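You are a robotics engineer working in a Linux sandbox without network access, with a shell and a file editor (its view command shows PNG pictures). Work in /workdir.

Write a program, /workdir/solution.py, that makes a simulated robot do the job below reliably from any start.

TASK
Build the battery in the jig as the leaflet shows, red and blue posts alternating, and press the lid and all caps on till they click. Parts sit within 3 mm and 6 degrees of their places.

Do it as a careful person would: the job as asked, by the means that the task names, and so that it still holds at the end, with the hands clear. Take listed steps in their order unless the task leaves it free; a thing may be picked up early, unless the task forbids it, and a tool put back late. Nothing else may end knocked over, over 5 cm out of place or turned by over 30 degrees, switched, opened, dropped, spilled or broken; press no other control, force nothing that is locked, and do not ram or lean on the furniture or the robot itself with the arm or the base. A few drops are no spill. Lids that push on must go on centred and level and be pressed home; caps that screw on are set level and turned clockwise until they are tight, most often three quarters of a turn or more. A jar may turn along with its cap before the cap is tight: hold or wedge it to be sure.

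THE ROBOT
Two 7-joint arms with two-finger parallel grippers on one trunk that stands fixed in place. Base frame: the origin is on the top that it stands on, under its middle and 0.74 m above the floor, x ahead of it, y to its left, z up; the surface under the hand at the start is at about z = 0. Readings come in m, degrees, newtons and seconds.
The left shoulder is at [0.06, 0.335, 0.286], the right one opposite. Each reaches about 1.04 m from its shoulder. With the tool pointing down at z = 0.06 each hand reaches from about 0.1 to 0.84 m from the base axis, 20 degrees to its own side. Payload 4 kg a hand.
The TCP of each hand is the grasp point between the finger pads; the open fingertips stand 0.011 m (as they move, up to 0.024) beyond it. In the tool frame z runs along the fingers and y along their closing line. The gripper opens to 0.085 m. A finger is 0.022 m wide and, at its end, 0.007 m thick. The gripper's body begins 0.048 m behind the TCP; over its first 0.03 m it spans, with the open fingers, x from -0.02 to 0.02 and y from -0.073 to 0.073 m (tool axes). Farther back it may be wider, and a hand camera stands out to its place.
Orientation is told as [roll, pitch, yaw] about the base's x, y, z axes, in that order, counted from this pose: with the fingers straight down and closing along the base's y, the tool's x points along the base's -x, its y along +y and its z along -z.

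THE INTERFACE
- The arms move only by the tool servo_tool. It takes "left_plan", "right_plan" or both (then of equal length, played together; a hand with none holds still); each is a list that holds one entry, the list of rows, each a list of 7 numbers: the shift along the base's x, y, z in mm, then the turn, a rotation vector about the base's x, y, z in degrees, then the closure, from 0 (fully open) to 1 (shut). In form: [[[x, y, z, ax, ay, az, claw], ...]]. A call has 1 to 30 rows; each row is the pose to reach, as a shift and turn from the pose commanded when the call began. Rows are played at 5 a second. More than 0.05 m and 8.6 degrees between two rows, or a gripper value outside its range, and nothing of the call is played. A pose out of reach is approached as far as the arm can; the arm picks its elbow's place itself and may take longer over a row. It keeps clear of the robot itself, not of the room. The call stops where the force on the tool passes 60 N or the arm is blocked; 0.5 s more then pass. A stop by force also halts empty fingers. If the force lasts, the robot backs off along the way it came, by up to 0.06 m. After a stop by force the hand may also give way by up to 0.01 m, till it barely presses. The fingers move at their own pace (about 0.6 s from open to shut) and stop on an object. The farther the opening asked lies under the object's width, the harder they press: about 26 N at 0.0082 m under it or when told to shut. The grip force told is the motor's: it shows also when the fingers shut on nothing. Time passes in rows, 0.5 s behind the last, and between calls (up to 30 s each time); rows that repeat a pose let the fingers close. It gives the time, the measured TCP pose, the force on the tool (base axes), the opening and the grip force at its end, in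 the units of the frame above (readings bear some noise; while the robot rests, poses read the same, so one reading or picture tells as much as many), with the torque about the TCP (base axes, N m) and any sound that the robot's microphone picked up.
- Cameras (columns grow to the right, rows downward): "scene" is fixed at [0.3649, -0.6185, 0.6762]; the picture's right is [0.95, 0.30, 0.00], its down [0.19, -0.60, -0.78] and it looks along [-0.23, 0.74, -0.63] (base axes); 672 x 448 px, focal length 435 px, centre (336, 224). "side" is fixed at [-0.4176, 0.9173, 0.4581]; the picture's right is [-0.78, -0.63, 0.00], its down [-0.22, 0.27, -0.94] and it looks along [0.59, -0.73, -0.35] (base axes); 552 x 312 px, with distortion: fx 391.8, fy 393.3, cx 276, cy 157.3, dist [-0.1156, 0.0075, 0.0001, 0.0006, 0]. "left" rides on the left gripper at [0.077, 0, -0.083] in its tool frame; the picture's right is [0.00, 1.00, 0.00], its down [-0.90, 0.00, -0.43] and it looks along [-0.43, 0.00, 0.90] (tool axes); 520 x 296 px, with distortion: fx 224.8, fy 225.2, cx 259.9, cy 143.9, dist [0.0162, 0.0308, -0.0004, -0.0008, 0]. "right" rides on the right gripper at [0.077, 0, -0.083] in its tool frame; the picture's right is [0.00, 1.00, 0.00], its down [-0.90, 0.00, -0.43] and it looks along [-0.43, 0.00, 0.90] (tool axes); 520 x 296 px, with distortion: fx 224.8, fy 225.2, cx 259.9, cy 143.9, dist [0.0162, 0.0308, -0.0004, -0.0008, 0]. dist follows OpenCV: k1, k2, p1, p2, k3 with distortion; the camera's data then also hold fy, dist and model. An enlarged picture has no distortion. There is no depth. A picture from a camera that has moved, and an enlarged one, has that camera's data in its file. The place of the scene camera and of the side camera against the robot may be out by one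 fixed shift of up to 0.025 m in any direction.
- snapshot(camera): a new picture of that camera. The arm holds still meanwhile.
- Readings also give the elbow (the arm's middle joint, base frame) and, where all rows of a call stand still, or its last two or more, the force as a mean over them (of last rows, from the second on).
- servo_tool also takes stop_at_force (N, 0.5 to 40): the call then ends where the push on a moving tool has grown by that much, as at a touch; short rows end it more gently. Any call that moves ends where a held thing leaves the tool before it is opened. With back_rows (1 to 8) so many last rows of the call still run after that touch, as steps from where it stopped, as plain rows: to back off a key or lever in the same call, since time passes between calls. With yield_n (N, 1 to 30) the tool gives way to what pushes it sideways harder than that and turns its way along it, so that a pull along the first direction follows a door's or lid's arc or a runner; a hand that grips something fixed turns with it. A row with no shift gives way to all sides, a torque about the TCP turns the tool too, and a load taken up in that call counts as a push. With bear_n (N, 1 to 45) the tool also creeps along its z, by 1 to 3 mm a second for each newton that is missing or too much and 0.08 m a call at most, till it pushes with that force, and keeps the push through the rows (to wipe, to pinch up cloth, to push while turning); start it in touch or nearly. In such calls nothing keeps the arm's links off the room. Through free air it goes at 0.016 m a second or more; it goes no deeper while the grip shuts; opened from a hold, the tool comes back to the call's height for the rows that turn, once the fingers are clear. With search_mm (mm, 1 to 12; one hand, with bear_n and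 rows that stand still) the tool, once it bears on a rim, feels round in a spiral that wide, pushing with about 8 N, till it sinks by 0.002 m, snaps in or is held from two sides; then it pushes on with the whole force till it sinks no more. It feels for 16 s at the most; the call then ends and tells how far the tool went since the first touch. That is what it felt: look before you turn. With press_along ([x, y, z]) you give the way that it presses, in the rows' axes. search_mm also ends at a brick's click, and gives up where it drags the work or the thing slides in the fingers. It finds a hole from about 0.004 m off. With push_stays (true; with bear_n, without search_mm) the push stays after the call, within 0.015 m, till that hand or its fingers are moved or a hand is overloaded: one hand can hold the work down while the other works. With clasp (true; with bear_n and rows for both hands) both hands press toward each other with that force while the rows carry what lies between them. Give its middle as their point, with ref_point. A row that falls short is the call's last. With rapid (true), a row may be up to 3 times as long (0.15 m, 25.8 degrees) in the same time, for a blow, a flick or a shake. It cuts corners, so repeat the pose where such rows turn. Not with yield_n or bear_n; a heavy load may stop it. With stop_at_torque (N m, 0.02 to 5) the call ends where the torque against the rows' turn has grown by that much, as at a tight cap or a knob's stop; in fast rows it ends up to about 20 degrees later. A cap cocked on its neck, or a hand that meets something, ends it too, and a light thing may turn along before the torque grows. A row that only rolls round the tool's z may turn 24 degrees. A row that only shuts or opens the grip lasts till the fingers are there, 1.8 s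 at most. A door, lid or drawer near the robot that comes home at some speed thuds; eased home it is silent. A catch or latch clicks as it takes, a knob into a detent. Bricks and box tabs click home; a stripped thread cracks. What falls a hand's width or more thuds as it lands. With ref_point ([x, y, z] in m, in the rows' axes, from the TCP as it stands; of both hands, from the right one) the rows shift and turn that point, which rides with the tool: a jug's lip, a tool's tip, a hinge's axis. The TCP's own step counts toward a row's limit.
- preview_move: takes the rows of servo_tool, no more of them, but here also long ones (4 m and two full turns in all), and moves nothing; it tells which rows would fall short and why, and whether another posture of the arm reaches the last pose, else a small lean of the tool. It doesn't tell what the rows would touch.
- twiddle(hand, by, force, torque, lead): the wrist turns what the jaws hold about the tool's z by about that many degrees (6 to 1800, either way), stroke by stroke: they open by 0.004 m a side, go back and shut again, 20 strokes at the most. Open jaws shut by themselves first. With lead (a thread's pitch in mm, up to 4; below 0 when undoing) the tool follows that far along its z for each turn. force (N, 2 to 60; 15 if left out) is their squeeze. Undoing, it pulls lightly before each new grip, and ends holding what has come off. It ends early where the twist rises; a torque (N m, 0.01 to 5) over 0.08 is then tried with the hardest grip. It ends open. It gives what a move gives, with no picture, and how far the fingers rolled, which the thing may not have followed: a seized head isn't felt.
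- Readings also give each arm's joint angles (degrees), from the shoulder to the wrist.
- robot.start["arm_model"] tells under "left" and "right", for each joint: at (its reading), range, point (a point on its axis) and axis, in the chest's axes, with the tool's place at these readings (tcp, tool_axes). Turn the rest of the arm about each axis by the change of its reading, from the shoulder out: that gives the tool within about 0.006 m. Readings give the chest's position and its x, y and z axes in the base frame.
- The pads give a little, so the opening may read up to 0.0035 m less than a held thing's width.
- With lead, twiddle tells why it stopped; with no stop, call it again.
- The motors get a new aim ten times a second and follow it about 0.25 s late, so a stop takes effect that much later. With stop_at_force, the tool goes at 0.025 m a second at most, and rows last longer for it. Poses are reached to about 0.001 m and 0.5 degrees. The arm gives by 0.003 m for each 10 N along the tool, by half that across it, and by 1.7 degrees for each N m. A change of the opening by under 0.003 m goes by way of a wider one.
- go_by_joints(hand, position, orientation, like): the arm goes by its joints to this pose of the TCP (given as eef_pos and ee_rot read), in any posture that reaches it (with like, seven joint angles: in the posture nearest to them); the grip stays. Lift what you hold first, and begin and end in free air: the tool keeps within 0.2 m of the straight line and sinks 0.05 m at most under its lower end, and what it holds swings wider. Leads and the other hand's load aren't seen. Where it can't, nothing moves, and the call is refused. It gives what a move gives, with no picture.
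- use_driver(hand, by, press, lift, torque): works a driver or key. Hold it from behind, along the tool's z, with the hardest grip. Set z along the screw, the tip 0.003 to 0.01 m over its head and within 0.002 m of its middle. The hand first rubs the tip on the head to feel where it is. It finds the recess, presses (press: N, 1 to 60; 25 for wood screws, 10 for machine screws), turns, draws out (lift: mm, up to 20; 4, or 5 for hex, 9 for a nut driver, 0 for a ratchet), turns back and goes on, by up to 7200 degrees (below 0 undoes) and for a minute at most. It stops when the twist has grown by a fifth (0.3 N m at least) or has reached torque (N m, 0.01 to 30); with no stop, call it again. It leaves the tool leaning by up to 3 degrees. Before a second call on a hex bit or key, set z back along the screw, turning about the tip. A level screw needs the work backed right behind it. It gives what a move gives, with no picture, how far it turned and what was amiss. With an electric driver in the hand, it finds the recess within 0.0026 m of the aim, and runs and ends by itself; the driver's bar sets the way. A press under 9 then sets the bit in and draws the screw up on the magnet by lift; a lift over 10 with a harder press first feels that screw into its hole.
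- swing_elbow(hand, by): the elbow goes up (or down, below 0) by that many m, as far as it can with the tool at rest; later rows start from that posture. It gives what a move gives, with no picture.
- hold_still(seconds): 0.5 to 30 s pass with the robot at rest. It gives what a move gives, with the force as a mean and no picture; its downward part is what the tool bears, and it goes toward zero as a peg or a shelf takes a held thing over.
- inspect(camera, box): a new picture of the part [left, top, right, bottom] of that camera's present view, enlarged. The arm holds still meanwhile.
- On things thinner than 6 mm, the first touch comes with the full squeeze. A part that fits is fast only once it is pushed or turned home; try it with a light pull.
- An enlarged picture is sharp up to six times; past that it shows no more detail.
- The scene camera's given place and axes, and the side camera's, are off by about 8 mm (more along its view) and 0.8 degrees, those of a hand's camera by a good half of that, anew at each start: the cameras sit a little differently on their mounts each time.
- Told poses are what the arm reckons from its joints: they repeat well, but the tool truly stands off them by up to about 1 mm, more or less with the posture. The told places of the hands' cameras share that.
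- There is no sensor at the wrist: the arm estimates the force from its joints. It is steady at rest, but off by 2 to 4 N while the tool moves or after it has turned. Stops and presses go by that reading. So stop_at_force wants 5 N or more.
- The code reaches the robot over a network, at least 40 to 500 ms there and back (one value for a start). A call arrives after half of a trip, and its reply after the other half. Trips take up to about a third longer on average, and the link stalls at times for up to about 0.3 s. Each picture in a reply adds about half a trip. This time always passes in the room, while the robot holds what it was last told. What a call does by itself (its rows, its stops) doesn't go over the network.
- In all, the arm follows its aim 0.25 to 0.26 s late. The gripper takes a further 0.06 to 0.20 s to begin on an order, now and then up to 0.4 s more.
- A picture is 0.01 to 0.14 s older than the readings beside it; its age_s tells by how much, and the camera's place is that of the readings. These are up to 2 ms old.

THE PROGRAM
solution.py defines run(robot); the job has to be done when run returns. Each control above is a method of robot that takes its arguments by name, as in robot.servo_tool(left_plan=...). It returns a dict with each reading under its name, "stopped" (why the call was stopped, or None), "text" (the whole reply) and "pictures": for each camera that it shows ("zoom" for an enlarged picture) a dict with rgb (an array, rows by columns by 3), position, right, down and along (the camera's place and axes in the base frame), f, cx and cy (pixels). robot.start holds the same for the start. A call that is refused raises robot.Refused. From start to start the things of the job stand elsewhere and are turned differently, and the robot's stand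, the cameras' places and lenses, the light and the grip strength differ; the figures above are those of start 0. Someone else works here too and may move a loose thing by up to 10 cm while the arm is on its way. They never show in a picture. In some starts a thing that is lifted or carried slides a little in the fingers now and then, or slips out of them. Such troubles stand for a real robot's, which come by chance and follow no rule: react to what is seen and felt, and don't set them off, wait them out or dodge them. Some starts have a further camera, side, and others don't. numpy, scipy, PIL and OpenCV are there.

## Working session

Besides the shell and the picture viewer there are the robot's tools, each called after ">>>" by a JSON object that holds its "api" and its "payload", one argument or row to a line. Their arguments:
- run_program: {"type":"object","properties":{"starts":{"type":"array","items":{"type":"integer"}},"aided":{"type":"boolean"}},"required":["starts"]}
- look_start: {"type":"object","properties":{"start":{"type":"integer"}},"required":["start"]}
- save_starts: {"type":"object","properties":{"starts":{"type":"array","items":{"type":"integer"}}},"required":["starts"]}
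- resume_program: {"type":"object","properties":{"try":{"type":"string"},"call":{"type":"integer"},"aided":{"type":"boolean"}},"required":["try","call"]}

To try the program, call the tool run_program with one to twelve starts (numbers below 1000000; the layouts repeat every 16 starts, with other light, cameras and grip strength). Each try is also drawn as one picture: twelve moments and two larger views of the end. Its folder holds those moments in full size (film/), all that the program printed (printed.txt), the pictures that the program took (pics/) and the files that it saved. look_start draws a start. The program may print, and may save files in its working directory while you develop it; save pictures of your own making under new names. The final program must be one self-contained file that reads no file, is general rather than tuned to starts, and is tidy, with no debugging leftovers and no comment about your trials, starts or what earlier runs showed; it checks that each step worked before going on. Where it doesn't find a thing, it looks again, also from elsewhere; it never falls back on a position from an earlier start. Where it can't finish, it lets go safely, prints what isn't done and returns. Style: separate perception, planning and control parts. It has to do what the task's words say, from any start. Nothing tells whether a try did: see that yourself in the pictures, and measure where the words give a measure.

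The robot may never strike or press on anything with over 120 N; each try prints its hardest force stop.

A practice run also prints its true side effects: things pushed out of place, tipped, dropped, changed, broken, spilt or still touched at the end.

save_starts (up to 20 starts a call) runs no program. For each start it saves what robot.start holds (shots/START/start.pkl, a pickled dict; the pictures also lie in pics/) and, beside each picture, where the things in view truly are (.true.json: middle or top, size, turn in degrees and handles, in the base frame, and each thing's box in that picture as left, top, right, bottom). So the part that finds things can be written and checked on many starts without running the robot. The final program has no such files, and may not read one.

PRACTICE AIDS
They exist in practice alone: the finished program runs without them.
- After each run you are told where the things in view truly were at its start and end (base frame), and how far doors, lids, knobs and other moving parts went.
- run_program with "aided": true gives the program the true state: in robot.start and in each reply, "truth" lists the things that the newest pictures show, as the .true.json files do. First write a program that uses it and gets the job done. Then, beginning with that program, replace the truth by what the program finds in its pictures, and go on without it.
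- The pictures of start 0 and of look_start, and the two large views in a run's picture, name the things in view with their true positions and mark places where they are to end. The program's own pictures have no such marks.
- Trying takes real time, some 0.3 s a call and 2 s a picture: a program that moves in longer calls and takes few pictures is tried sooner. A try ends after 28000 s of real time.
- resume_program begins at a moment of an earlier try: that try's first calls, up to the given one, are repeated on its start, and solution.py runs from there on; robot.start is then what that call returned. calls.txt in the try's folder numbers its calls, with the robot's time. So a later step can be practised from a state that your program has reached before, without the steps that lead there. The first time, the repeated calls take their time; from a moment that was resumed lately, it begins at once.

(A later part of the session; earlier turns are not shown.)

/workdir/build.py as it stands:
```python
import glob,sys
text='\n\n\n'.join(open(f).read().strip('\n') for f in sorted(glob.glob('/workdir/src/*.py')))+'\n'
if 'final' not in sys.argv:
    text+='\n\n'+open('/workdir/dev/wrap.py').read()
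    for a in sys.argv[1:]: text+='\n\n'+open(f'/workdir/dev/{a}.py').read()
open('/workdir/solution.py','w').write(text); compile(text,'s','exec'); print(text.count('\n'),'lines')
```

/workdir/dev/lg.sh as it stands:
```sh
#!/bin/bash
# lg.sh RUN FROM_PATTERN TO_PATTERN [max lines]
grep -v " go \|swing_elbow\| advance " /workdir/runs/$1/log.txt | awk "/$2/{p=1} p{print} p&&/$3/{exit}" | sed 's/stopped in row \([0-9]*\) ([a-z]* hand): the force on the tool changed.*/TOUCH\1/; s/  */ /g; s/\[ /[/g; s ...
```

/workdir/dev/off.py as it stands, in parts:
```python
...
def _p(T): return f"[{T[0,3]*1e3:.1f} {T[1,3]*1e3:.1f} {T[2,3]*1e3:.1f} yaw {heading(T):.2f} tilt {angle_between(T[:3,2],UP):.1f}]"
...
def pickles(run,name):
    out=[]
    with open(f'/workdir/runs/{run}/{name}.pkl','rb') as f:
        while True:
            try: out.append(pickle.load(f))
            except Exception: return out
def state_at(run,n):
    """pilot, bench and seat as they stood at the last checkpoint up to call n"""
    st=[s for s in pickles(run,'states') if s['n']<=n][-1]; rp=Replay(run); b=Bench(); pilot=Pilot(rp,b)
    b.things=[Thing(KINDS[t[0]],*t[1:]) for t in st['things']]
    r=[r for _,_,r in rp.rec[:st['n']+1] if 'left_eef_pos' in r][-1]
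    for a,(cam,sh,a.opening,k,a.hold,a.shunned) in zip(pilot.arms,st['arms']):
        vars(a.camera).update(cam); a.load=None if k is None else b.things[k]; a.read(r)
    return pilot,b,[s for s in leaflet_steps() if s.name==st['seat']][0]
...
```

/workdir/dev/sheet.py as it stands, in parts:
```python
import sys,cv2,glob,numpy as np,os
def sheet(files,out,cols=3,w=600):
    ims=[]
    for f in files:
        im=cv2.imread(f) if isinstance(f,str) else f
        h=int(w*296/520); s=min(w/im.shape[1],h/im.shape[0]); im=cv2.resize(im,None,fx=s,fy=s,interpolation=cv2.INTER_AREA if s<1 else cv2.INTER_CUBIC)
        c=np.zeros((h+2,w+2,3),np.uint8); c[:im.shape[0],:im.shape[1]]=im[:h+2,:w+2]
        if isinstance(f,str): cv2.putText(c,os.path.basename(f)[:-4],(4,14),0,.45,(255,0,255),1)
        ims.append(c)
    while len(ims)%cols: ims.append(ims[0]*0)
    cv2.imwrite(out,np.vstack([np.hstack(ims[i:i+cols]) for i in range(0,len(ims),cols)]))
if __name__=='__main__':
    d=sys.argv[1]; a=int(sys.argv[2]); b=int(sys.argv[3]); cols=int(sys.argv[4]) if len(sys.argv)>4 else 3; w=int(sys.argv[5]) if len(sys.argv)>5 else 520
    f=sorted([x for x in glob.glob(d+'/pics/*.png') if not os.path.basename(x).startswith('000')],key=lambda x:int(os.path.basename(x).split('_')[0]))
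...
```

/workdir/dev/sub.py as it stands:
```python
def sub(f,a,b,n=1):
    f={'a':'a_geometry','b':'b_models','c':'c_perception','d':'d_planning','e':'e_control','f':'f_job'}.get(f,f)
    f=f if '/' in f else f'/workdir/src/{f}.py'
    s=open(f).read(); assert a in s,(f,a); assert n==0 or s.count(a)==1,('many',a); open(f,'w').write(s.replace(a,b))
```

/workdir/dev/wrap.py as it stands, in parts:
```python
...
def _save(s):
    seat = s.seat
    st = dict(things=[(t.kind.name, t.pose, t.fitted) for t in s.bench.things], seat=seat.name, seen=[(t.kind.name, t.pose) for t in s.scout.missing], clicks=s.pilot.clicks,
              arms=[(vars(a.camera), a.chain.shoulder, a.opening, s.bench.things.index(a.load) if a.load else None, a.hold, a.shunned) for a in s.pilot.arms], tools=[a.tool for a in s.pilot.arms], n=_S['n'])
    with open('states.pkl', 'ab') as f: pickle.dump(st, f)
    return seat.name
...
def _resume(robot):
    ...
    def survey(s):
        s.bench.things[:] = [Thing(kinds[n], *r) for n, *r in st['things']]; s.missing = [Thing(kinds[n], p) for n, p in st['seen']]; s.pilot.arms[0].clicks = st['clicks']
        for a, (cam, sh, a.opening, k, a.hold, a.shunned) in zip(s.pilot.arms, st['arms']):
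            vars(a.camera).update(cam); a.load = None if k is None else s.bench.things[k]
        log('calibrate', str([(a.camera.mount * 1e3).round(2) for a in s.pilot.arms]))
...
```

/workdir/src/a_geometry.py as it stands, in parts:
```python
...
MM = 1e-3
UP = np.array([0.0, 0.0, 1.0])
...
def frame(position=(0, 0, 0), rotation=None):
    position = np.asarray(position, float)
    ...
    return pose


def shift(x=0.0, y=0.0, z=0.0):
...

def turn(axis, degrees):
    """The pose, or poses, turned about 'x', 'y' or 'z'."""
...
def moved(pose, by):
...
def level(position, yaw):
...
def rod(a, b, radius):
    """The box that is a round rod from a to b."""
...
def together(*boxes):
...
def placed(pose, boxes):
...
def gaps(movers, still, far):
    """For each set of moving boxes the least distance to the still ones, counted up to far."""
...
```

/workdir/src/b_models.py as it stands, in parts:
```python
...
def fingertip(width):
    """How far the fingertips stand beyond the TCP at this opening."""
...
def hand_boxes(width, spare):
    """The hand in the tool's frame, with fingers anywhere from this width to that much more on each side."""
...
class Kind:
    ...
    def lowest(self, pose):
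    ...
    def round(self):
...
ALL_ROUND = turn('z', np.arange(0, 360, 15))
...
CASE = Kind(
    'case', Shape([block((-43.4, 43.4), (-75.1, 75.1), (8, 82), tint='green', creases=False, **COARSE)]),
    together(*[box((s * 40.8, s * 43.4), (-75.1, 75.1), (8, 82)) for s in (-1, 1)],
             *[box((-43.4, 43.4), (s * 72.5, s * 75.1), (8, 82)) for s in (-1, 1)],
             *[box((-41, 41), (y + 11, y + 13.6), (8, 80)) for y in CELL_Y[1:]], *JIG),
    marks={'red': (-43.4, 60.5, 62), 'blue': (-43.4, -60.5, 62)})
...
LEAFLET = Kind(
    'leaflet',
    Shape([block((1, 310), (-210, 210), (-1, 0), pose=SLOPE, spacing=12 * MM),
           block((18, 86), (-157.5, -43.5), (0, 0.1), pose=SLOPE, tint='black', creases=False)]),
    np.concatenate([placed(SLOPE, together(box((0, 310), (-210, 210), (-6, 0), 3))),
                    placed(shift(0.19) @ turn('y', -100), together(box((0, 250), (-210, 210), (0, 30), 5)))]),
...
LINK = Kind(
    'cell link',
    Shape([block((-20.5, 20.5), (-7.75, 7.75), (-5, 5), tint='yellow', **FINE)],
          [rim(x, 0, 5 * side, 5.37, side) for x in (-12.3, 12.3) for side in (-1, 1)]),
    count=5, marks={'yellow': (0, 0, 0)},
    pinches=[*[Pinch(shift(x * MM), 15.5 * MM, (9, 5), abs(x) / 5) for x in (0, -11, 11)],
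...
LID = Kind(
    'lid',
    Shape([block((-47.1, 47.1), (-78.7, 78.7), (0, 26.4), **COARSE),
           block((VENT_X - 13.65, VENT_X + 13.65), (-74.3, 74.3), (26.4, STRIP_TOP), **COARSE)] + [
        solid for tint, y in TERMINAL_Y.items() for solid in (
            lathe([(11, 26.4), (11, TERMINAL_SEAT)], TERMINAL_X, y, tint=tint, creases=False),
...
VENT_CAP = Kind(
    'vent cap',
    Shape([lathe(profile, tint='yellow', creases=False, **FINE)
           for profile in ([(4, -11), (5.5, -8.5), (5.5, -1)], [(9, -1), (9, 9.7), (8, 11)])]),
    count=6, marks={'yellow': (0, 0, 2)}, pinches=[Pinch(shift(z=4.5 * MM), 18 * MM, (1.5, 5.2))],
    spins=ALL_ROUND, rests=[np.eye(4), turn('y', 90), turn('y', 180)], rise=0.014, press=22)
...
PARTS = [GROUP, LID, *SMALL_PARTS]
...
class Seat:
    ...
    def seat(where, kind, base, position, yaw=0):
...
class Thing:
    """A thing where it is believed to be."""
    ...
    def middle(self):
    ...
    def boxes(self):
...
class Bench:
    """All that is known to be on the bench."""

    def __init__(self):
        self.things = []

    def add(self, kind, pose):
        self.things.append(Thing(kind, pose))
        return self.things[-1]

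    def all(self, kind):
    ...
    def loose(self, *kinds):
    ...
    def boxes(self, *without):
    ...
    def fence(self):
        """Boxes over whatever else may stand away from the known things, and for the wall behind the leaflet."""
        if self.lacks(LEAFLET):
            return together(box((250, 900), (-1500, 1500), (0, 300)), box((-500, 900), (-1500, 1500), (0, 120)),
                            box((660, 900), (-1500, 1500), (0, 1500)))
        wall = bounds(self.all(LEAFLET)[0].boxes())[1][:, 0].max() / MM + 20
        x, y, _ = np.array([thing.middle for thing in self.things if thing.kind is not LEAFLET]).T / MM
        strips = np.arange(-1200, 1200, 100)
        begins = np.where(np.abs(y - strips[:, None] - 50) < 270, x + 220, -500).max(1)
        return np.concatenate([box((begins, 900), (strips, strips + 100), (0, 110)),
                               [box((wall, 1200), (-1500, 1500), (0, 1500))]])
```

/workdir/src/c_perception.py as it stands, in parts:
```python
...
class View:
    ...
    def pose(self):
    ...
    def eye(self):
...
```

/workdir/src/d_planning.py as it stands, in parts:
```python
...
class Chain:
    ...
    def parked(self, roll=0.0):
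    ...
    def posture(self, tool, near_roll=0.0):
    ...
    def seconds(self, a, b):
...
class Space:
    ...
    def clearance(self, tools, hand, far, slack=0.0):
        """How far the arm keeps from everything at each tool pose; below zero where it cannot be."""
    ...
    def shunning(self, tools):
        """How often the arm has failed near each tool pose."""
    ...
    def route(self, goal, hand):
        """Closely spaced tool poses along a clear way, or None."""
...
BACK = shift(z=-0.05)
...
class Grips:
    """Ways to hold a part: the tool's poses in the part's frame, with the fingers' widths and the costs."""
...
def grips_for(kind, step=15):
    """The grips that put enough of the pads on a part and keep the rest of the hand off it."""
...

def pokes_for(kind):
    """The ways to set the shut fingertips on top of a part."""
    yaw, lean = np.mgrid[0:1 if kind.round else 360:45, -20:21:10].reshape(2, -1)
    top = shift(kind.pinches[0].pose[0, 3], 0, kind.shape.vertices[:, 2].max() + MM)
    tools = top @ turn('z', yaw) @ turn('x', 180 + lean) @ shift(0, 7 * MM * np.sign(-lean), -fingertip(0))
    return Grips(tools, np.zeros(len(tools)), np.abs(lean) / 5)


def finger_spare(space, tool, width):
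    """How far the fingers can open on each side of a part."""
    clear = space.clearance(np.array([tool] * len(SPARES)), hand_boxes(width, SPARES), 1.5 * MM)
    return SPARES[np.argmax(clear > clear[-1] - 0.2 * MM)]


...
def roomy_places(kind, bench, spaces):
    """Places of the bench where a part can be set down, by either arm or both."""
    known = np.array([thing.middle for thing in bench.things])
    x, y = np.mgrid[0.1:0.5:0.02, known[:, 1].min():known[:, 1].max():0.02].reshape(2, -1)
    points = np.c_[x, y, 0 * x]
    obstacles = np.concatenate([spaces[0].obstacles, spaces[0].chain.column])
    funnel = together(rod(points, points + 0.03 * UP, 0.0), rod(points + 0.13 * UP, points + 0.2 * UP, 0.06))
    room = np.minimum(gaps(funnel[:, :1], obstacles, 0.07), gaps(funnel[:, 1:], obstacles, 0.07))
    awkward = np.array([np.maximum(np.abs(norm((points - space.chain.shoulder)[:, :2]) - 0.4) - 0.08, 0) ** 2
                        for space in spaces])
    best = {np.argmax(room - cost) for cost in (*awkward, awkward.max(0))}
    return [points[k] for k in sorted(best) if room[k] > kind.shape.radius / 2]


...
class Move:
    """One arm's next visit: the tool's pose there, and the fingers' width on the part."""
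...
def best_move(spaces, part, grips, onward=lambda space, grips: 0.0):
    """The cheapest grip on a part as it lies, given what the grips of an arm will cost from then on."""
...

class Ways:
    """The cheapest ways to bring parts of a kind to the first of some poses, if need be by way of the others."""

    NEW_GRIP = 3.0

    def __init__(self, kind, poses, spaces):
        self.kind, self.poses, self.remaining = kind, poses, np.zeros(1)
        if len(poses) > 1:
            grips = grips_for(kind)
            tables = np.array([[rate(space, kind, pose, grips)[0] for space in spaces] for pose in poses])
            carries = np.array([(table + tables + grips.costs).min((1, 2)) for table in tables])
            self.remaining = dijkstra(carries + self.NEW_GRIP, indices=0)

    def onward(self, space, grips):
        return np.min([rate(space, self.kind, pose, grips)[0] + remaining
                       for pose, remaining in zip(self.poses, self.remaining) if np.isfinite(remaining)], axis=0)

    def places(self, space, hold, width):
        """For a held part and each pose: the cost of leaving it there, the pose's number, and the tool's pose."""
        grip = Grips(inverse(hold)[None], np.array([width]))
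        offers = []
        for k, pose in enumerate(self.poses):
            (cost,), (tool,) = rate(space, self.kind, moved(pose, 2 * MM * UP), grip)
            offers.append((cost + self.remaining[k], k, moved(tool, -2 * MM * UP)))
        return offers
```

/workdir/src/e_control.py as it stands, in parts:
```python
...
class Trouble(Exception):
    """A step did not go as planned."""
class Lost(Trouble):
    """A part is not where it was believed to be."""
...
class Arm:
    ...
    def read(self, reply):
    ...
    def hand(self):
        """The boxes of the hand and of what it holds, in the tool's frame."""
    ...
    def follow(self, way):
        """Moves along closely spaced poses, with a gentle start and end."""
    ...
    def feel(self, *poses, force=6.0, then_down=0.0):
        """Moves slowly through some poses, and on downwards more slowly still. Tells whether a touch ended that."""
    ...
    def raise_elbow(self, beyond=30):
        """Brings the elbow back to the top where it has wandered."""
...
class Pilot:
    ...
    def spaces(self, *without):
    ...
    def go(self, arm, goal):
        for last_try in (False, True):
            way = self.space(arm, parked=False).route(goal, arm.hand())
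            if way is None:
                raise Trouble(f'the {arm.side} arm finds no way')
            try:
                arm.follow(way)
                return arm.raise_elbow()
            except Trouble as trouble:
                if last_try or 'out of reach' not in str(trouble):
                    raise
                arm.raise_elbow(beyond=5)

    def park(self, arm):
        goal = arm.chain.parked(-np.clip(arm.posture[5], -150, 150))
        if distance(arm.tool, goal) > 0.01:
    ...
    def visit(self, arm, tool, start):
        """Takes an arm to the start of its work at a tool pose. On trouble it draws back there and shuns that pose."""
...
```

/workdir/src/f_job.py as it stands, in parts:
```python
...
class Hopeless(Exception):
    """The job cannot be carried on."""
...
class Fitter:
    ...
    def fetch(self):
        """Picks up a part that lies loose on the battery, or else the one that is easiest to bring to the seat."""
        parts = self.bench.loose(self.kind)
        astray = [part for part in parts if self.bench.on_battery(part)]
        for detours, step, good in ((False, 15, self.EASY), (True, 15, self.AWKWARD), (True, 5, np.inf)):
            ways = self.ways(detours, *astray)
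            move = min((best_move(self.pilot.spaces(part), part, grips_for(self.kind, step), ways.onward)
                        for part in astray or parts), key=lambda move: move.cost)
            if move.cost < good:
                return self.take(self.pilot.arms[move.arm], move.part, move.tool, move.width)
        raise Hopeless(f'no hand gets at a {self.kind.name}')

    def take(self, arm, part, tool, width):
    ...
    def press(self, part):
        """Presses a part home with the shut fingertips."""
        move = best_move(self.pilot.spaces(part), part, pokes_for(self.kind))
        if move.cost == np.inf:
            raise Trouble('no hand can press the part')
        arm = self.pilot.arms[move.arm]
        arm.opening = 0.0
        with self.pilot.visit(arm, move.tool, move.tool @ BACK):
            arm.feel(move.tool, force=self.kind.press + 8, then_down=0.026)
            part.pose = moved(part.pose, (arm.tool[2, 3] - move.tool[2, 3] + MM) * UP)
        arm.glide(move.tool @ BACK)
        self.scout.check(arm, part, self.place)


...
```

```bash
cd /workdir && cat > dev/t10.py <<'E'
# how often can a part dropped at random be gripped?
exec(open('/workdir/dev/off.py').read())
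rng=np.random.default_rng(0)
def drop(kind,b):
    known=np.array([t.middle for t in b.things if t.kind is not LEAFLET]); case=b.all(CASE)[0].middle
    O=np.concatenate([b.boxes()]+[a.chain.column for a in pilot.arms])
    while True:
        p=case+(known[rng.integers(len(known))]-case)*rng.random()+rng.normal(0,.07,3); p[2]=0
        if p[0]<-.06: continue
        T=level(p,rng.uniform(0,360))@kind.rests[rng.integers(len(kind.rests))]
        zs=np.arange(0,.03,.0005); g=gaps(placed(moved(T,zs[:,None]*UP),kind.boxes),O,MM)
        if (g>0).any(): return moved(T,zs[np.argmax(g>0)]*UP)
for run,name in (('019_start17','cell link 1-2'),('019_start18','cell link 1-2'),('019_start21','vent cap of cell 1'),('019_start26','plate group in cell 3')):
    n=[s['n'] for s in pickles(run,'states') if s['seat']==name][0]; pilot,b,seat=state_at(run,n); kind=seat.kind; res=[]
    for i in range(40):
        part=Thing(kind,drop(kind,b))
        c=best_move(pilot.spaces(),part,grips_for(kind)).cost
        if c>12: c=best_move(pilot.spaces(),part,grips_for(kind,5)).cost
        c2=best_move(pilot.spaces(*b.loose(*PARTS)),part,grips_for(kind,5)).cost if c==np.inf else 0
        res.append((c,c2))
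        if c==np.inf: print('  ',_p(part.pose),round(c2,1))
    r=np.array(res); print(run,name,'inf',np.isinf(r).sum(0),'of',len(r),'>10:',(r[:,0]>10).sum())
E
timeout 570 python3 dev/t10.py
```

```text
   [133.6 1.2 34.2 yaw 111.69 tilt 90.0] inf
   [90.3 3.2 7.8 yaw -59.40 tilt 90.0] inf
   [125.4 182.4 14.2 yaw -107.44 tilt 90.0] inf
   [94.1 51.6 7.8 yaw -103.32 tilt 90.0] inf
019_start17 cell link 1-2 inf [4 4] of 40 >10: 4
   [214.0 -157.3 7.8 yaw 144.27 tilt 90.0] 3.0
019_start18 cell link 1-2 inf [1 0] of 40 >10: 2
019_start21 vent cap of cell 1 inf [0 0] of 40 >10: 0
   [311.0 -113.5 18.6 yaw 178.05 tilt 90.0] inf
   [188.2 -67.9 30.1 yaw 62.63 tilt 90.0] 7.6
   [35.0 227.7 16.6 yaw -110.90 tilt 90.0] 8.3
019_start26 plate group in cell 3 inf [3 1] of 40 >10: 5
```

```bash
cd /workdir && python3 - <<'E'
exec(open('dev/sub.py').read())
sub('b','''        self.things = []

    def add(self, kind, pose):
        self.things.append(Thing(kind, pose))
''','''        self.things, self.haunts = [], []

    def add(self, kind, pose):
        self.things.append(Thing(kind, pose))
        if kind is not LEAFLET:
            self.haunts.append(pose[:3, 3])
''')
sub('b','''    """All that is known to be on the bench."""''','''    """All that is known to be on the bench, and the haunts: the places where things of the job have been found."""''')
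sub('b','''np.array([thing.middle for thing in self.things if thing.kind is not LEAFLET]).T / MM''','''np.transpose(self.haunts) / MM''')
sub('b','''away from the known things, and''','''away from the haunts, and''')
sub('d','''    known = np.array([thing.middle for thing in bench.things])
''','''    known = np.array(bench.haunts)
''')
s=open('src/d_planning.py').read(); a=s.index('def pokes_for'); b=s.index('def finger_spare')
s=s[:a]+'''def pokes(point, leans):
    """The ways to set the shut fingertips down on a point."""
    yaw, lean, roll = np.array(list(itertools.product(range(0, 360, 30), leans, range(0, 360, 90)))).T
    tools = turn('z', yaw) @ turn('x', 180 + lean) @ turn('z', roll)
    touching = np.sign(-tools[:, 2, :3].round(3)) * [8 * MM, 7 * MM, fingertip(0)]
    return Grips(moved(tools @ frame(-touching), point + MM * UP), np.zeros(len(tools)), lean / 5)


'''+s[b:]
s=s.replace('''class Ways:''','''def best_press(spaces, part):
    """The cheapest way to press a part home."""
    top = np.array([part.kind.pinches[0].pose[0, 3], 0, part.kind.shape.vertices[:, 2].max()])
    return best_move(spaces, part, pokes(top, (0, 10, 20)))


def best_drag(spaces, part):
    """The cheapest way to slide a part towards the open under a fingertip: the move, and the shift."""
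    slides, obstacles = 0.035 * ALL_ROUND[:, :3, 0], np.concatenate([spaces[0].obstacles, spaces[0].chain.column])
    free = np.all([gaps(placed(moved(part.pose, share * slides + 2 * MM * UP), part.kind.boxes), obstacles, MM) > -MM
                   for share in (0.3, 0.6, 1)], axis=0)
    ends = part.middle + slides
    room = sum(gaps(together(rod(ends + up * UP, ends + (up + MM) * UP, 0.0)), obstacles, 0.04 + up / 2)
               for up in (0, 0.04, 0.1))
    top = np.r_[part.middle[:2], 2 * part.middle[2] - part.kind.lowest(part.pose)]
    ways = pokes(top, range(0, 61, 15))
    for slide in slides[free][np.argsort(-room[free])][:8]:
        moves = []
        for arm, space in enumerate(spaces):
            clear = np.min([space.clearance(moved(ways.poses @ retreat, share * slide), hand_boxes(0.0, 0.0), MM)
                            for retreat in (np.eye(4), BACK) for share in (0, 1)], axis=0)
            costs = np.where(clear > 0, ways.costs + 4 * space.shunning(ways.poses), np.inf)
            costs += 0.08 * space.chain.seconds(space.chain.posture(ways.poses), space.now)
            moves.append(Move(costs.min(), arm, ways.poses[costs.argmin()], 0.0, part))
        if (move := min(moves, key=lambda move: move.cost)).cost < np.inf:
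            return move, slide
    return Move(np.inf), None


class Ways:''')
open('src/d_planning.py','w').write(s)
sub('f','''best_move(self.pilot.spaces(part), part, pokes_for(self.kind))''','''best_press(self.pilot.spaces(part), part)''')
sub('f','''        raise Hopeless(f'no hand gets at a {self.kind.name}')
''','''        return self.drag((astray or parts)[0])

    def drag(self, part):
        """Slides a part out of a corner where the fingers cannot close on it."""
        move, slide = best_drag(self.pilot.spaces(part), part)
        if move.cost == np.inf:
            raise Hopeless(f'no hand gets at a {self.kind.name}')
        arm = self.pilot.arms[move.arm]
        arm.opening = 0.0
        with self.pilot.visit(arm, move.tool, move.tool @ BACK):
            arm.feel(move.tool, then_down=0.012)
            pressing = moved(arm.tool, -3 * MM * UP)
            arm.feel(pressing, moved(pressing, slide), force=20.0)
        arm.feel(arm.tool @ BACK)
        raise Lost(part, 'has been slid out of a corner')
''')
sub('e','''            way = self.space(arm, parked=False).route(goal, arm.hand())
            if way is None:
                raise Trouble(f'the {arm.side} arm finds no way')
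            try:
                arm.follow(way)
                return arm.raise_elbow()
            except Trouble as trouble:
                if last_try or 'out of reach' not in str(trouble):
                    raise
                arm.raise_elbow(beyond=5)
''','''            way = self.space(arm, parked=False).route(goal, arm.hand())
            if way is None and arm.tool[2, 3] < self.HIGH / 2:
                arm.feel(arm.tool @ BACK)
            if way is None:
                raise Trouble(f'the {arm.side} arm finds no way')
            try:
                arm.follow(way)
                return arm.raise_elbow()
            except Trouble as trouble:
                if last_try or 'out of reach' not in str(trouble):
                    raise
                arm.raise_elbow(beyond=5)
''')
E
sed -i "s/    b.things=\[Thing(KINDS\[t\[0\]\],\*t\[1:\]) for t in st\['things'\]\]/&; b.haunts=st.get('haunts') or [t[1][:3,3] for t in pickles(run,'states')[0]['things'] if t[0]!='leaflet']/" dev/off.py
sed -i "s/clicks=s.pilot.clicks,/clicks=s.pilot.clicks, haunts=s.bench.haunts,/; s/s.pilot.arms\[0\].clicks = st\['clicks'\]/&; s.bench.haunts = st.get('haunts') or [t[1][:3, 3] for t in pickle.load(open(fn, 'rb'))['things'] if t[0] != 'leaflet']/" dev/wrap.py
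cat > /tmp/a.py <<'E'
exec(open('/workdir/dev/off.py').read())
pilot,b,seat=state_at('019_start26',430); arm=pilot.arms[0]
w=pilot.space(arm,parked=False).route(arm.chain.parked(-np.clip(arm.posture[5],-150,150)),arm.hand()); print(len(w))
pilot,b,seat=state_at('019_start17',349)
for x,y,z,yaw,t in ((172,-231.6,5,167,180),(133.6,1.2,34.2,111,90),(90.3,3.2,7.8,-59,90),(125.4,182.4,14.2,-107,90),(94,51.6,7.8,-103,90)):
    part=Thing(LINK,level(np.array([x,y,z])*MM,yaw)@turn('x',t)); t0=time.process_time(); m,s=best_drag(pilot.spaces(),part); print(m.cost,m.arm,s,time.process_time()-t0)
pilot,b,seat=state_at('019_start18',600); t0=time.process_time()
for p in b.all(VENT_CAP)[:1]+b.all(LID): print(best_press(pilot.spaces(p),p).cost,time.process_time()-t0)
E
python3 /tmp/a.py; python3 build.py; grep -n "advance" runs/019_start17/log.txt | tail -3; sed -n 347,351p runs/019_start17/calls.txt | cut -c1-100
```

```text
388
0.03241961265642671 0 [0.0338 0.0091 0.    ] 0.077818516
0.1259881387309053 0 [-0.0175  0.0303  0.    ] 0.19372342499999995
inf None None 1.498098602
0.3952392897890863 1 [-0.035  0.     0.   ] 0.07638677700000018
0.46866207226417195 1 [-0.0091  0.0338  0.    ] 0.15329274899999978
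0.3923664766621447 0.6729201799999998
inf 0.6996671700000001
2178 lines
350:715s #340 advance cell link 4-5
356:732s #347 advance cell link 4-5
360:735s #349 advance cell link 4-5
347 732.0 s servo_tool
348 733.5 s servo_tool
349 734.7 s hold_still
350 737.3 s servo_tool
351 737.5 s inspect
```

>>> {"api": "resume_program", "payload": {
  "try": "019_start17",
  "call": 349
}}

```text
start 17: the program ran to its end; ended at 1261 s after 236 calls; force stops 0; side effects: none; picture: runs/020_start17/film.png
truly, at the start (base frame, m): plate group middle [0.17, 0.41, 0.05], turned -90.0 degrees; plate group middle [0.17, 0.362, 0.05], turned -90.0 degrees; plate group middle [0.17, 0.314, 0.05], turned -90.0 degrees; plate group middle [0.17, 0.266, 0.05], turned -90.0 degrees; plate group middle [0.17, 0.218, 0.05], turned -90.0 degrees; plate group middle [0.17, 0.17, 0.05], turned -90.0 degrees; cell link middle [0.286, -0.135, 0.012], turned -90.0 degrees; cell link middle [0.169, -0.219, 0.005], turned -176.0 degrees; cell link middle [0.479, -0.245, 0.005], turned 63.0 degrees; cell link middle [0.197, -0.311, 0.005], turned 133.0 degrees; cell link middle [0.058, -0.093, 0.005], turned 15.0 degrees; battery lid middle [0.27, -0.335, 0.02], turned -90.0 degrees; vent cap middle [0.163, -0.132, 0.014], turned -86.0 degrees; vent cap middle [0.112, -0.235, 0.011], turned -117.0 degrees; vent cap middle [0.031, -0.463, 0.011], turned 153.0 degrees; vent cap middle [0.197, -0.255, 0.011], turned 175.0 degrees
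truly, at the end (base frame, m): plate group middle [0.2, -0.012, 0.055], turned 90.0 degrees; plate group middle [0.2, -0.062, 0.055], turned 90.0 degrees; plate group middle [0.2, -0.037, 0.055], turned -90.0 degrees; plate group middle [0.2, 0.011, 0.055], turned -90.0 degrees; plate group middle [0.2, 0.06, 0.055], turned -90.0 degrees; cell link middle [0.222, 0.049, 0.091], turned 90.0 degrees; cell link middle [0.223, -0.049, 0.091], turned 90.0 degrees; cell link middle [0.177, 0.024, 0.091], turned 90.0 degrees; battery lid middle [0.2, 0.0, 0.097], turned -90.0 degrees; vent cap middle [0.206, -0.061, 0.118], turned -31.0 degrees; vent cap middle [0.206, -0.037, 0.118], turned -36.0 degrees; vent cap middle [0.206, 0.061, 0.118], turned -169.0 degrees; vent cap middle [0.206, 0.037, 0.118], turned 66.0 degrees; vent cap middle [0.206, -0.012, 0.118], turned 40.0 degrees; red terminal cover middle [0.17, 0.061, 0.115], turned 135.0 degrees; blue terminal cover middle [0.17, -0.061, 0.115], turned -49.0 degrees
[ WARN:0@551.779] global loadsave.cpp:1617 imencodeWithMetadata Unsupported depth image for selected encoder is fallbacked to CV_8U.
cell link 4-5: a cell link has been slid out of a corner
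The battery is built.
```

```bash
cd /workdir; W=150 bash dev/lg.sh 020_start17 "resumed" "DONE cell link" 24
```

```text
0s #349 resumed /workdir/runs/019_start17/states.pkl 0.0008000000000000229
0s #349 calibrate [array([-2.11, -1.93, 2.1 , -2.25, 3.56, 5.01]), array([7.07, -2.17, -7.63, 1.38, 7.11, 0.3 ])]
752s #361 find_small yellow [173. -233. 4.] views [357, 359, 361] cell link [172.2 -231.6 3.5 yaw 167.0 tilt 178.7] 0.93 cpu 1.8
752s #361 add cell link [172.2 -231.6 5.0 yaw 167.0 tilt 180.0] 
766s #363 reply [0.1727, -0.2322, 0.0335] F [-0.3, 1.0, -0.2] w 0.0 TOUCH15
771s #365 TROUBLE a cell link has been slid out of a corner 
791s #377 find_small yellow [206. -223. 5.] views [373, 375, 377] cell link [205.9 -223.1 3.2 yaw 167.1 tilt 178.2] 0.98 cpu 1.6
791s #377 add cell link [205.9 -223.1 5.0 yaw 167.1 tilt 180.0] 
791s #377 take left cell link [205.9 -223.1 5.0 yaw 167.1 tilt 180.0] w 41 lean 15 in tool [-8. 0. 18.7]
803s #379 refit cell link sup 0.98 [206.1 -222.5 4.8 yaw 166.8 tilt 179.8] moved [0.3 0.6 -0.2] [-0.1 0.2 0.3] 
808s #381 set_fingers 0.0 -> 40.8 F [0.6, 1.1, -1.2] 
811s #382 put left bench [300.0 184.1 9.0 yaw 90.0 tilt 180.0] lean 15
816s #384 refit held cell link sup 0.99 [300.6 183.1 44.2 yaw 90.2 tilt 177.7] moved [1.1 -1.3 -2.5] [0. 2.6 -0.1] 
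821s #386 reply [0.295, 0.1845, 0.0259] F [0.6, 0.3, 0.6] w 0.0408 TOUCH12
821s #386 lower off [0.1 -0.4 -5.9] 
823s #387 set_fingers 49.8 -> 50.0 F [0.3, 0.2, 0.0] 
824s #389 refit cell link sup 1.00 [299.2 184.1 4.7 yaw 90.2 tilt 179.9] moved [-0.8 -0. -0.3] [0. 0. -0.2] 
824s #389 take right cell link [299.2 184.1 5.0 yaw 90.2 tilt 180.0] w 16 lean 0 in tool [0. 0. 20.8]
836s #393 refit cell link sup 1.00 [299.1 184.7 5.1 yaw 90.3 tilt 179.8] moved [-0. 0.6 0.1] [-0. 0.2 -0.1] 
841s #395 set_fingers 0.0 -> 15.9 F [0.7, 1.0, -3.3] 
844s #396 put right seat [177.7 -25.1 90.7 yaw 90.0 tilt 180.0] lean 0
847s #398 refit held cell link sup 0.97 [178.0 -24.9 129.3 yaw 90.5 tilt 178.9] moved [1. -0. 0.3] [-0.2 1.2 -0.3] 
847s #399 refit case sup 1.00 [200.7 -0.5 1.3 yaw -0.0 tilt 0.0] moved [0.8 0. 0.7] [0. 0. -0.] 
852s #401 reply [0.178, -0.0249, 0.1121] F [-0.5, 0.7, 0.6] w 0.0159 TOUCH9
```

>>> {"api": "run_program", "payload": {
  "starts": [19,20,23,24,25,27,28,30]
}}

```text
start 19: the program ran to its end; ended at 1152 s after 536 calls; force stops 0; side effects: none; picture: runs/021_start19/film.png
truly, at the start (base frame, m): plate group middle [0.17, 0.31, 0.05], turned -90.0 degrees; plate group middle [0.17, 0.262, 0.05], turned -90.0 degrees; plate group middle [0.17, 0.214, 0.05], turned -90.0 degrees; plate group middle [0.17, 0.166, 0.05], turned -90.0 degrees; plate group middle [0.17, 0.118, 0.05], turned -90.0 degrees; plate group middle [0.17, 0.07, 0.05], turned -90.0 degrees; cell link middle [0.016, -0.223, 0.005], turned 172.0 degrees; cell link middle [0.154, 0.031, 0.005], turned 1.0 degrees; cell link middle [0.255, -0.581, 0.005], turned -89.0 degrees; cell link middle [0.289, 0.054, 0.005], turned 147.0 degrees; cell link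 middle [0.101, -0.086, 0.005], turned 72.0 degrees; battery lid middle [0.371, -0.459, 0.02], turned -177.0 degrees; vent cap middle [0.179, -0.304, 0.017], turned -3.0 degrees; vent cap middle [0.086, -0.193, 0.011], turned -81.0 degrees; vent cap middle [0.019, -0.566, 0.011], turned -28.0 degrees; vent cap middle [0.09, -0.152, 0.011], turned -127.0 degrees
truly, at the end (base frame, m): plate group middle [0.2, -0.161, 0.055], turned 90.0 degrees; plate group middle [0.201, -0.112, 0.055], turned 90.0 degrees; plate group middle [0.201, -0.063, 0.055], turned 90.0 degrees; plate group middle [0.201, -0.137, 0.055], turned -90.0 degrees; plate group middle [0.201, -0.088, 0.055], turned -90.0 degrees; plate group middle [0.201, -0.038, 0.055], turned -90.0 degrees; cell link middle [0.223, -0.149, 0.091], turned -90.0 degrees; cell link middle [0.178, -0.075, 0.091], turned -90.0 degrees; cell link middle [0.223, -0.099, 0.091], turned 90.0 degrees; cell link middle [0.178, -0.124, 0.091], turned 90.0 degrees; battery lid middle [0.2, -0.1, 0.097], turned -90.0 degrees; vent cap middle [0.207, -0.063, 0.118], turned 22.0 degrees; vent cap middle [0.206, -0.087, 0.118], turned -58.0 degrees; vent cap middle [0.206, -0.112, 0.119], turned 127.0 degrees; vent cap middle [0.206, -0.161, 0.118], turned -82.0 degrees; vent cap middle [0.206, -0.136, 0.118], turned -180.0 degrees
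cell link 4-5: a cell link has gone
vent cap of cell 6: the right arm finds no way
The battery is built.

start 20: the program ran to its end; ended at 1242 s after 564 calls; force stops 0; side effects: none; picture: runs/021_start20/film.png
truly, at the start (base frame, m): plate group middle [0.17, 0.61, 0.05], turned -90.0 degrees; plate group middle [0.17, 0.562, 0.05], turned -90.0 degrees; plate group middle [0.17, 0.514, 0.05], turned -90.0 degrees; plate group middle [0.17, 0.466, 0.05], turned -90.0 degrees; plate group middle [0.17, 0.418, 0.05], turned -90.0 degrees; plate group middle [0.17, 0.37, 0.05], turned -90.0 degrees; cell link middle [0.306, 0.303, 0.005], turned 109.0 degrees; cell link middle [0.008, 0.177, 0.005], turned 62.0 degrees; cell link middle [0.343, 0.15, 0.005], turned 76.0 degrees; cell link middle [0.289, -0.125, 0.005], turned -169.0 degrees; cell link middle [0.354, -0.006, 0.005], turned -161.0 degrees; battery lid middle [0.395, -0.127, 0.02], turned 93.0 degrees; vent cap middle [0.144, 0.099, 0.019], turned -171.0 degrees; vent cap middle [0.223, 0.027, 0.017], turned 159.0 degrees; vent cap middle [0.286, -0.173, 0.011], turned 119.0 degrees; vent cap middle [0.06, 0.213, 0.011], turned 158.0 degrees
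truly, at the end (base frame, m): plate group middle [0.2, 0.261, 0.055], turned -90.0 degrees; plate group middle [0.2, 0.212, 0.055], turned -90.0 degrees; plate group middle [0.2, 0.164, 0.055], turned -90.0 degrees; plate group middle [0.2, 0.237, 0.055], turned 90.0 degrees; plate group middle [0.201, 0.188, 0.055], turned 90.0 degrees; plate group middle [0.201, 0.139, 0.055], turned 90.0 degrees; cell link middle [0.179, 0.177, 0.091], turned 89.0 degrees; cell link middle [0.223, 0.152, 0.091], turned -90.0 degrees; cell link middle [0.222, 0.2, 0.091], turned 90.0 degrees; cell link middle [0.178, 0.225, 0.091], turned 91.0 degrees; battery lid middle [0.2, 0.2, 0.097], turned -90.0 degrees; vent cap middle [0.206, 0.188, 0.118], turned -170.0 degrees; vent cap middle [0.206, 0.237, 0.118], turned 169.0 degrees; vent cap middle [0.206, 0.163, 0.118], turned 163.0 degrees; vent cap middle [0.206, 0.212, 0.118], turned 55.0 degrees; vent cap middle [0.206, 0.261, 0.118], turned 173.0 degrees
plate group in cell 3: a plate group has slipped out of the fingers
plate group in cell 6: the part came down on something
plate group in cell 6: the part came down on something
The battery is built.

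start 23: the program ran to its end; ended at 1056 s after 438 calls; force stops 0; side effects: none; picture: runs/021_start23/film.png
truly, at the start (base frame, m): plate group middle [0.17, 0.21, 0.05], turned -90.0 degrees; plate group middle [0.17, 0.162, 0.05], turned -90.0 degrees; plate group middle [0.17, 0.114, 0.05], turned -90.0 degrees; plate group middle [0.17, 0.066, 0.05], turned -90.0 degrees; plate group middle [0.17, 0.018, 0.05], turned -90.0 degrees; plate group middle [0.17, -0.03, 0.05], turned -90.0 degrees; cell link middle [0.19, -0.576, 0.005], turned 109.0 degrees; cell link middle [0.116, -0.094, 0.01], turned -57.0 degrees; cell link middle [0.315, -0.281, 0.005], turned -79.0 degrees; cell link middle [0.052, -0.183, 0.005], turned -2.0 degrees; cell link middle [0.202, -0.491, 0.005], turned -90.0 degrees; battery lid middle [0.275, -0.522, 0.02], turned -88.0 degrees; vent cap middle [0.088, -0.252, 0.011], turned -155.0 degrees; vent cap middle [0.048, -0.691, 0.011], turned -89.0 degrees; vent cap middle [0.102, -0.416, 0.011], turned -148.0 degrees; vent cap middle [0.436, -0.515, 0.011], turned -85.0 degrees
truly, at the end (base frame, m): plate group middle [0.201, -0.261, 0.055], turned 90.0 degrees; plate group middle [0.199, -0.212, 0.055], turned 90.0 degrees; plate group middle [0.199, -0.163, 0.055], turned 90.0 degrees; plate group middle [0.2, -0.236, 0.055], turned -90.0 degrees; plate group middle [0.2, -0.187, 0.055], turned -90.0 degrees; plate group middle [0.2, -0.138, 0.055], turned -90.0 degrees; cell link middle [0.178, -0.224, 0.091], turned -90.0 degrees; cell link middle [0.222, -0.2, 0.091], turned -90.0 degrees; cell link middle [0.222, -0.249, 0.091], turned -90.0 degrees; cell link middle [0.222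, -0.151, 0.091], turned 90.0 degrees; cell link middle [0.178, -0.175, 0.091], turned 90.0 degrees; battery lid middle [0.2, -0.199, 0.097], turned -90.0 degrees; vent cap middle [0.206, -0.236, 0.118], turned -5.0 degrees; vent cap middle [0.206, -0.187, 0.118], turned -17.0 degrees; vent cap middle [0.206, -0.211, 0.118], turned -17.0 degrees; vent cap middle [0.206, -0.162, 0.118], turned -53.0 degrees
The battery is built.

start 24: the program ran to its end; ended at 1381 s after 678 calls; force stops 0; side effects: none; picture: runs/021_start24/film.png
truly, at the start (base frame, m): plate group middle [0.17, 0.61, 0.05], turned -90.0 degrees; plate group middle [0.17, 0.562, 0.05], turned -90.0 degrees; plate group middle [0.17, 0.514, 0.05], turned -90.0 degrees; plate group middle [0.17, 0.466, 0.05], turned -90.0 degrees; plate group middle [0.17, 0.418, 0.05], turned -90.0 degrees; plate group middle [0.17, 0.37, 0.05], turned -90.0 degrees; cell link middle [0.023, -0.202, 0.005], turned -153.0 degrees; cell link middle [0.307, 0.201, 0.005], turned -87.0 degrees; cell link middle [0.004, -0.148, 0.005], turned -37.0 degrees; cell link middle [0.154, -0.254, 0.008], turned -80.0 degrees; cell link middle [0.353, -0.059, 0.005], turned 155.0 degrees; battery lid middle [0.375, -0.213, 0.02], turned 10.0 degrees; vent cap middle [0.263, 0.033, 0.017], turned -71.0 degrees; vent cap middle [0.057, 0.193, 0.011], turned -100.0 degrees; vent cap middle [0.224, -0.066, 0.011], turned 27.0 degrees; vent cap middle [0.004, 0.115, 0.011], turned 113.0 degrees
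truly, at the end (base frame, m): plate group middle [0.2, 0.261, 0.055], turned -90.0 degrees; plate group middle [0.201, 0.212, 0.055], turned -90.0 degrees; plate group middle [0.201, 0.163, 0.055], turned -89.0 degrees; plate group middle [0.2, 0.237, 0.055], turned 90.0 degrees; plate group middle [0.2, 0.188, 0.055], turned 90.0 degrees; plate group middle [0.201, 0.139, 0.055], turned 90.0 degrees; cell link middle [0.178, 0.176, 0.091], turned -90.0 degrees; cell link middle [0.178, 0.225, 0.091], turned 90.0 degrees; cell link middle [0.222, 0.25, 0.091], turned -89.0 degrees; battery lid middle [0.2, 0.2, 0.098], turned -90.0 degrees; vent cap middle [0.207, 0.236, 0.118], turned 170.0 degrees; vent cap middle [0.019, 0.278, 0.009], turned -156.0 degrees; vent cap middle [0.206, 0.187, 0.118], turned 49.0 degrees; vent cap middle [0.206, 0.212, 0.118], turned 85.0 degrees; vent cap middle [0.207, 0.163, 0.118], turned -43.0 degrees; vent cap middle [0.206, 0.261, 0.118], turned -158.0 degrees
vent cap of cell 2: a vent cap has gone
Stopped: no vent cap is to be seen. Not done: vent cap of cell 6, red terminal cap, blue terminal cap.

start 25: the program ran to its end; ended at 1683 s after 672 calls; force stops 0; side effects: none; picture: runs/021_start25/film.png
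truly, at the start (base frame, m): plate group middle [0.17, 0.31, 0.05], turned -90.0 degrees; plate group middle [0.17, 0.262, 0.05], turned -90.0 degrees; plate group middle [0.17, 0.214, 0.05], turned -90.0 degrees; plate group middle [0.17, 0.166, 0.05], turned -90.0 degrees; plate group middle [0.17, 0.118, 0.05], turned -90.0 degrees; plate group middle [0.17, 0.07, 0.05], turned -90.0 degrees; cell link middle [0.144, -0.225, 0.008], turned 172.0 degrees; cell link middle [0.307, 0.057, 0.005], turned -12.0 degrees; cell link middle [0.042, -0.127, 0.005], turned -58.0 degrees; cell link middle [0.225, -0.232, 0.008], turned 178.0 degrees; cell link middle [0.32, -0.098, 0.005], turned -60.0 degrees; battery lid middle [0.348, -0.52, 0.02], turned 120.0 degrees; vent cap middle [0.281, -0.163, 0.011], turned 149.0 degrees; vent cap middle [0.024, -0.461, 0.011], turned 4.0 degrees; vent cap middle [0.347, -0.232, 0.011], turned 98.0 degrees; vent cap middle [0.139, -0.307, 0.017], turned 99.0 degrees
truly, at the end (base frame, m): plate group middle [0.201, -0.162, 0.055], turned 90.0 degrees; plate group middle [0.201, -0.113, 0.055], turned 90.0 degrees; plate group middle [0.201, -0.064, 0.055], turned 90.0 degrees; plate group middle [0.2, -0.137, 0.055], turned -90.0 degrees; plate group middle [0.201, -0.088, 0.055], turned -90.0 degrees; plate group middle [0.201, -0.039, 0.055], turned -90.0 degrees; cell link middle [0.178, -0.124, 0.091], turned -90.0 degrees; cell link middle [0.223, -0.051, 0.091], turned -90.0 degrees; cell link middle [0.178, -0.076, 0.091], turned -90.0 degrees; cell link middle [0.222, -0.15, 0.091], turned -91.0 degrees; battery lid middle [0.201, -0.101, 0.097], turned -90.0 degrees; vent cap middle [0.207, -0.064, 0.118],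 turned 119.0 degrees; vent cap middle [0.207, -0.138, 0.118], turned 161.0 degrees; vent cap middle [0.207, -0.04, 0.118], turned 90.0 degrees; vent cap middle [0.207, -0.113, 0.118], turned 23.0 degrees; vent cap middle [0.207, -0.089, 0.118], turned 26.0 degrees
cell link 4-5: a cell link has slipped out of the fingers
vent cap of cell 4: a vent cap has slipped out of the fingers
vent cap of cell 6: a vent cap has slipped out of the fingers
vent cap of cell 6: a vent cap has been slid out of a corner
red terminal cap: a red terminal cap has slipped out of the fingers
lid: no hand can press the part
All parts are in place, but 1 of the lid and caps gave no click.

start 27: the program ran to its end; ended at 1038 s after 498 calls; force stops 0; side effects: none; picture: runs/021_start27/film.png
truly, at the start (base frame, m): plate group middle [0.17, 0.61, 0.05], turned -90.0 degrees; plate group middle [0.17, 0.562, 0.05], turned -90.0 degrees; plate group middle [0.17, 0.514, 0.05], turned -90.0 degrees; plate group middle [0.17, 0.466, 0.05], turned -90.0 degrees; plate group middle [0.17, 0.418, 0.05], turned -90.0 degrees; plate group middle [0.17, 0.37, 0.05], turned -90.0 degrees; cell link middle [0.091, 0.119, 0.005], turned -157.0 degrees; cell link middle [0.057, 0.232, 0.005], turned 0.0 degrees; cell link middle [0.333, 0.268, 0.005], turned 128.0 degrees; cell link middle [0.048, 0.173, 0.005], turned -140.0 degrees; cell link middle [0.295, 0.331, 0.005], turned -20.0 degrees; battery lid middle [0.269, -0.124, 0.02], turned -90.0 degrees; vent cap middle [0.355, -0.065, 0.011], turned -101.0 degrees; vent cap middle [-0.003, -0.217, 0.011], turned 115.0 degrees; vent cap middle [0.305, 0.158, 0.011], turned 94.0 degrees; vent cap middle [0.037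, -0.194, 0.011], turned 68.0 degrees
truly, at the end (base frame, m): plate group middle [0.2, 0.262, 0.055], turned -90.0 degrees; plate group middle [0.2, 0.212, 0.055], turned -90.0 degrees; plate group middle [0.2, 0.164, 0.055], turned -90.0 degrees; plate group middle [0.2, 0.237, 0.055], turned 90.0 degrees; plate group middle [0.2, 0.188, 0.055], turned 90.0 degrees; plate group middle [0.2, 0.139, 0.055], turned 90.0 degrees; cell link middle [0.223, 0.152, 0.091], turned 90.0 degrees; cell link middle [0.223, 0.25, 0.091], turned 90.0 degrees; cell link middle [0.222, 0.2, 0.091], turned -89.0 degrees; cell link middle [0.178, 0.225, 0.091], turned -90.0 degrees; battery lid middle [0.2, 0.201, 0.097], turned -90.0 degrees; vent cap middle [0.206, 0.237, 0.118], turned -79.0 degrees; vent cap middle [0.206, 0.139, 0.118], turned -159.0 degrees; vent cap middle [0.206, 0.213, 0.118], turned 149.0 degrees; vent cap middle [0.206, 0.164, 0.118], turned 130.0 degrees; vent cap middle [0.206, 0.188, 0.118], turned -57.0 degrees
plate group in cell 6: the part does not show in the fingers as it should
plate group in cell 6: the part does not show in the fingers as it should
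blue terminal cap: the fingers met something on their way to the part
The battery is built.

start 28: the program ran to its end; ended at 967 s after 504 calls; force stops 0; side effects: none; picture: runs/021_start28/film.png
truly, at the start (base frame, m): plate group middle [0.17, 0.21, 0.05], turned -90.0 degrees; plate group middle [0.17, 0.162, 0.05], turned -90.0 degrees; plate group middle [0.17, 0.114, 0.05], turned -90.0 degrees; plate group middle [0.17, 0.066, 0.05], turned -90.0 degrees; plate group middle [0.17, 0.018, 0.05], turned -90.0 degrees; plate group middle [0.17, -0.03, 0.05], turned -90.0 degrees; cell link middle [0.244, -0.375, 0.019], turned 46.0 degrees; cell link middle [0.199, -0.503, 0.005], turned 46.0 degrees; cell link middle [0.168, -0.32, 0.008], turned -171.0 degrees; cell link middle [0.0, -0.573, 0.005], turned 135.0 degrees; cell link middle [0.358, -0.267, 0.005], turned 175.0 degrees; battery lid middle [0.338, -0.509, 0.02], turned -175.0 degrees; vent cap middle [0.094, -0.22, 0.011], turned 147.0 degrees; vent cap middle [0.039, -0.196, 0.011], turned 107.0 degrees; vent cap middle [0.019, -0.674, 0.011], turned 125.0 degrees; vent cap middle [0.124, -0.73, 0.011], turned -98.0 degrees
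truly, at the end (base frame, m): plate group middle [0.2, -0.261, 0.055], turned 90.0 degrees; plate group middle [0.2, -0.212, 0.055], turned 90.0 degrees; plate group middle [0.2, -0.163, 0.055], turned 90.0 degrees; plate group middle [0.2, -0.236, 0.055], turned -90.0 degrees; plate group middle [0.2, -0.187, 0.055], turned -90.0 degrees; plate group middle [0.2, -0.138, 0.055], turned -90.0 degrees; cell link middle [0.223, -0.248, 0.091], turned 90.0 degrees; cell link middle [0.178, -0.175, 0.091], turned -90.0 degrees; cell link middle [0.085, -0.319, 0.008], turned -173.0 degrees; cell link middle [0.223, -0.2, 0.091], turned -90.0 degrees; cell link middle [0.222, -0.151, 0.091], turned -89.0 degrees; battery lid middle [0.338, -0.509, 0.02], turned -175.0 degrees; vent cap middle [0.094, -0.22, 0.011], turned 147.0 degrees; vent cap middle [0.039, -0.196, 0.011], turned 107.0 degrees; vent cap middle [0.019, -0.674, 0.011], turned 125.0 degrees; vent cap middle [0.124, -0.73, 0.011], turned -98.0 degrees
cell link 4-5: a cell link is not where it was
Stopped: no cell link is to be seen. Not done: cell link 4-5, lid, vent cap of cell 1, vent cap of cell 2, vent cap of cell 3, vent cap of cell 4, vent cap of cell 5, vent cap of cell 6, red terminal cap, blue terminal cap.

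start 30: the program ran to its end; ended at 1182 s after 600 calls; force stops 0; side effects: none; picture: runs/021_start30/film.png
truly, at the start (base frame, m): plate group middle [0.17, 0.31, 0.05], turned -90.0 degrees; plate group middle [0.17, 0.262, 0.05], turned -90.0 degrees; plate group middle [0.17, 0.214, 0.05], turned -90.0 degrees; plate group middle [0.17, 0.166, 0.05], turned -90.0 degrees; plate group middle [0.17, 0.118, 0.05], turned -90.0 degrees; plate group middle [0.17, 0.07, 0.05], turned -90.0 degrees; cell link middle [0.307, -0.257, 0.013], turned 157.0 degrees; cell link middle [0.133, -0.066, 0.013], turned -90.0 degrees; cell link middle [0.368, -0.478, 0.005], turned 136.0 degrees; cell link middle [0.033, -0.086, 0.005], turned 55.0 degrees; cell link middle [0.086, -0.585, 0.005], turned -17.0 degrees; battery lid middle [0.269, -0.419, 0.02], turned -90.0 degrees; vent cap middle [0.302, -0.151, 0.011], turned -57.0 degrees; vent cap middle [0.086, -0.063, 0.011], turned 21.0 degrees; vent cap middle [0.018, -0.221, 0.011], turned -60.0 degrees; vent cap middle [0.157, -0.219, 0.009], turned -3.0 degrees
truly, at the end (base frame, m): plate group middle [0.2, -0.162, 0.055], turned 90.0 degrees; plate group middle [0.2, -0.064, 0.055], turned 89.0 degrees; plate group middle [0.2, -0.112, 0.055], turned 90.0 degrees; plate group middle [0.2, -0.137, 0.055], turned -90.0 degrees; plate group middle [0.2, -0.088, 0.055], turned -90.0 degrees; cell link middle [0.223, -0.101, 0.091], turned 90.0 degrees; cell link middle [0.223, -0.052, 0.091], turned -90.0 degrees; cell link middle [0.223, -0.149, 0.091], turned 90.0 degrees; cell link middle [0.179, -0.075, 0.091], turned 90.0 degrees; battery lid middle [0.201, -0.101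, 0.097], turned -90.0 degrees; vent cap middle [0.207, -0.064, 0.118], turned -111.0 degrees; vent cap middle [0.207, -0.137, 0.118], turned -3.0 degrees; vent cap middle [0.207, -0.088, 0.118], turned -35.0 degrees; vent cap middle [0.207, -0.162, 0.118], turned -95.0 degrees; vent cap middle [0.207, -0.039, 0.118], turned 79.0 degrees; vent cap middle [0.207, -0.113, 0.118], turned -16.0 degrees
plate group in cell 2: a plate group has slipped out of the fingers
cell link 4-5: a cell link is not where it was
lid: a lid has slipped out of the fingers
The battery is built.
```

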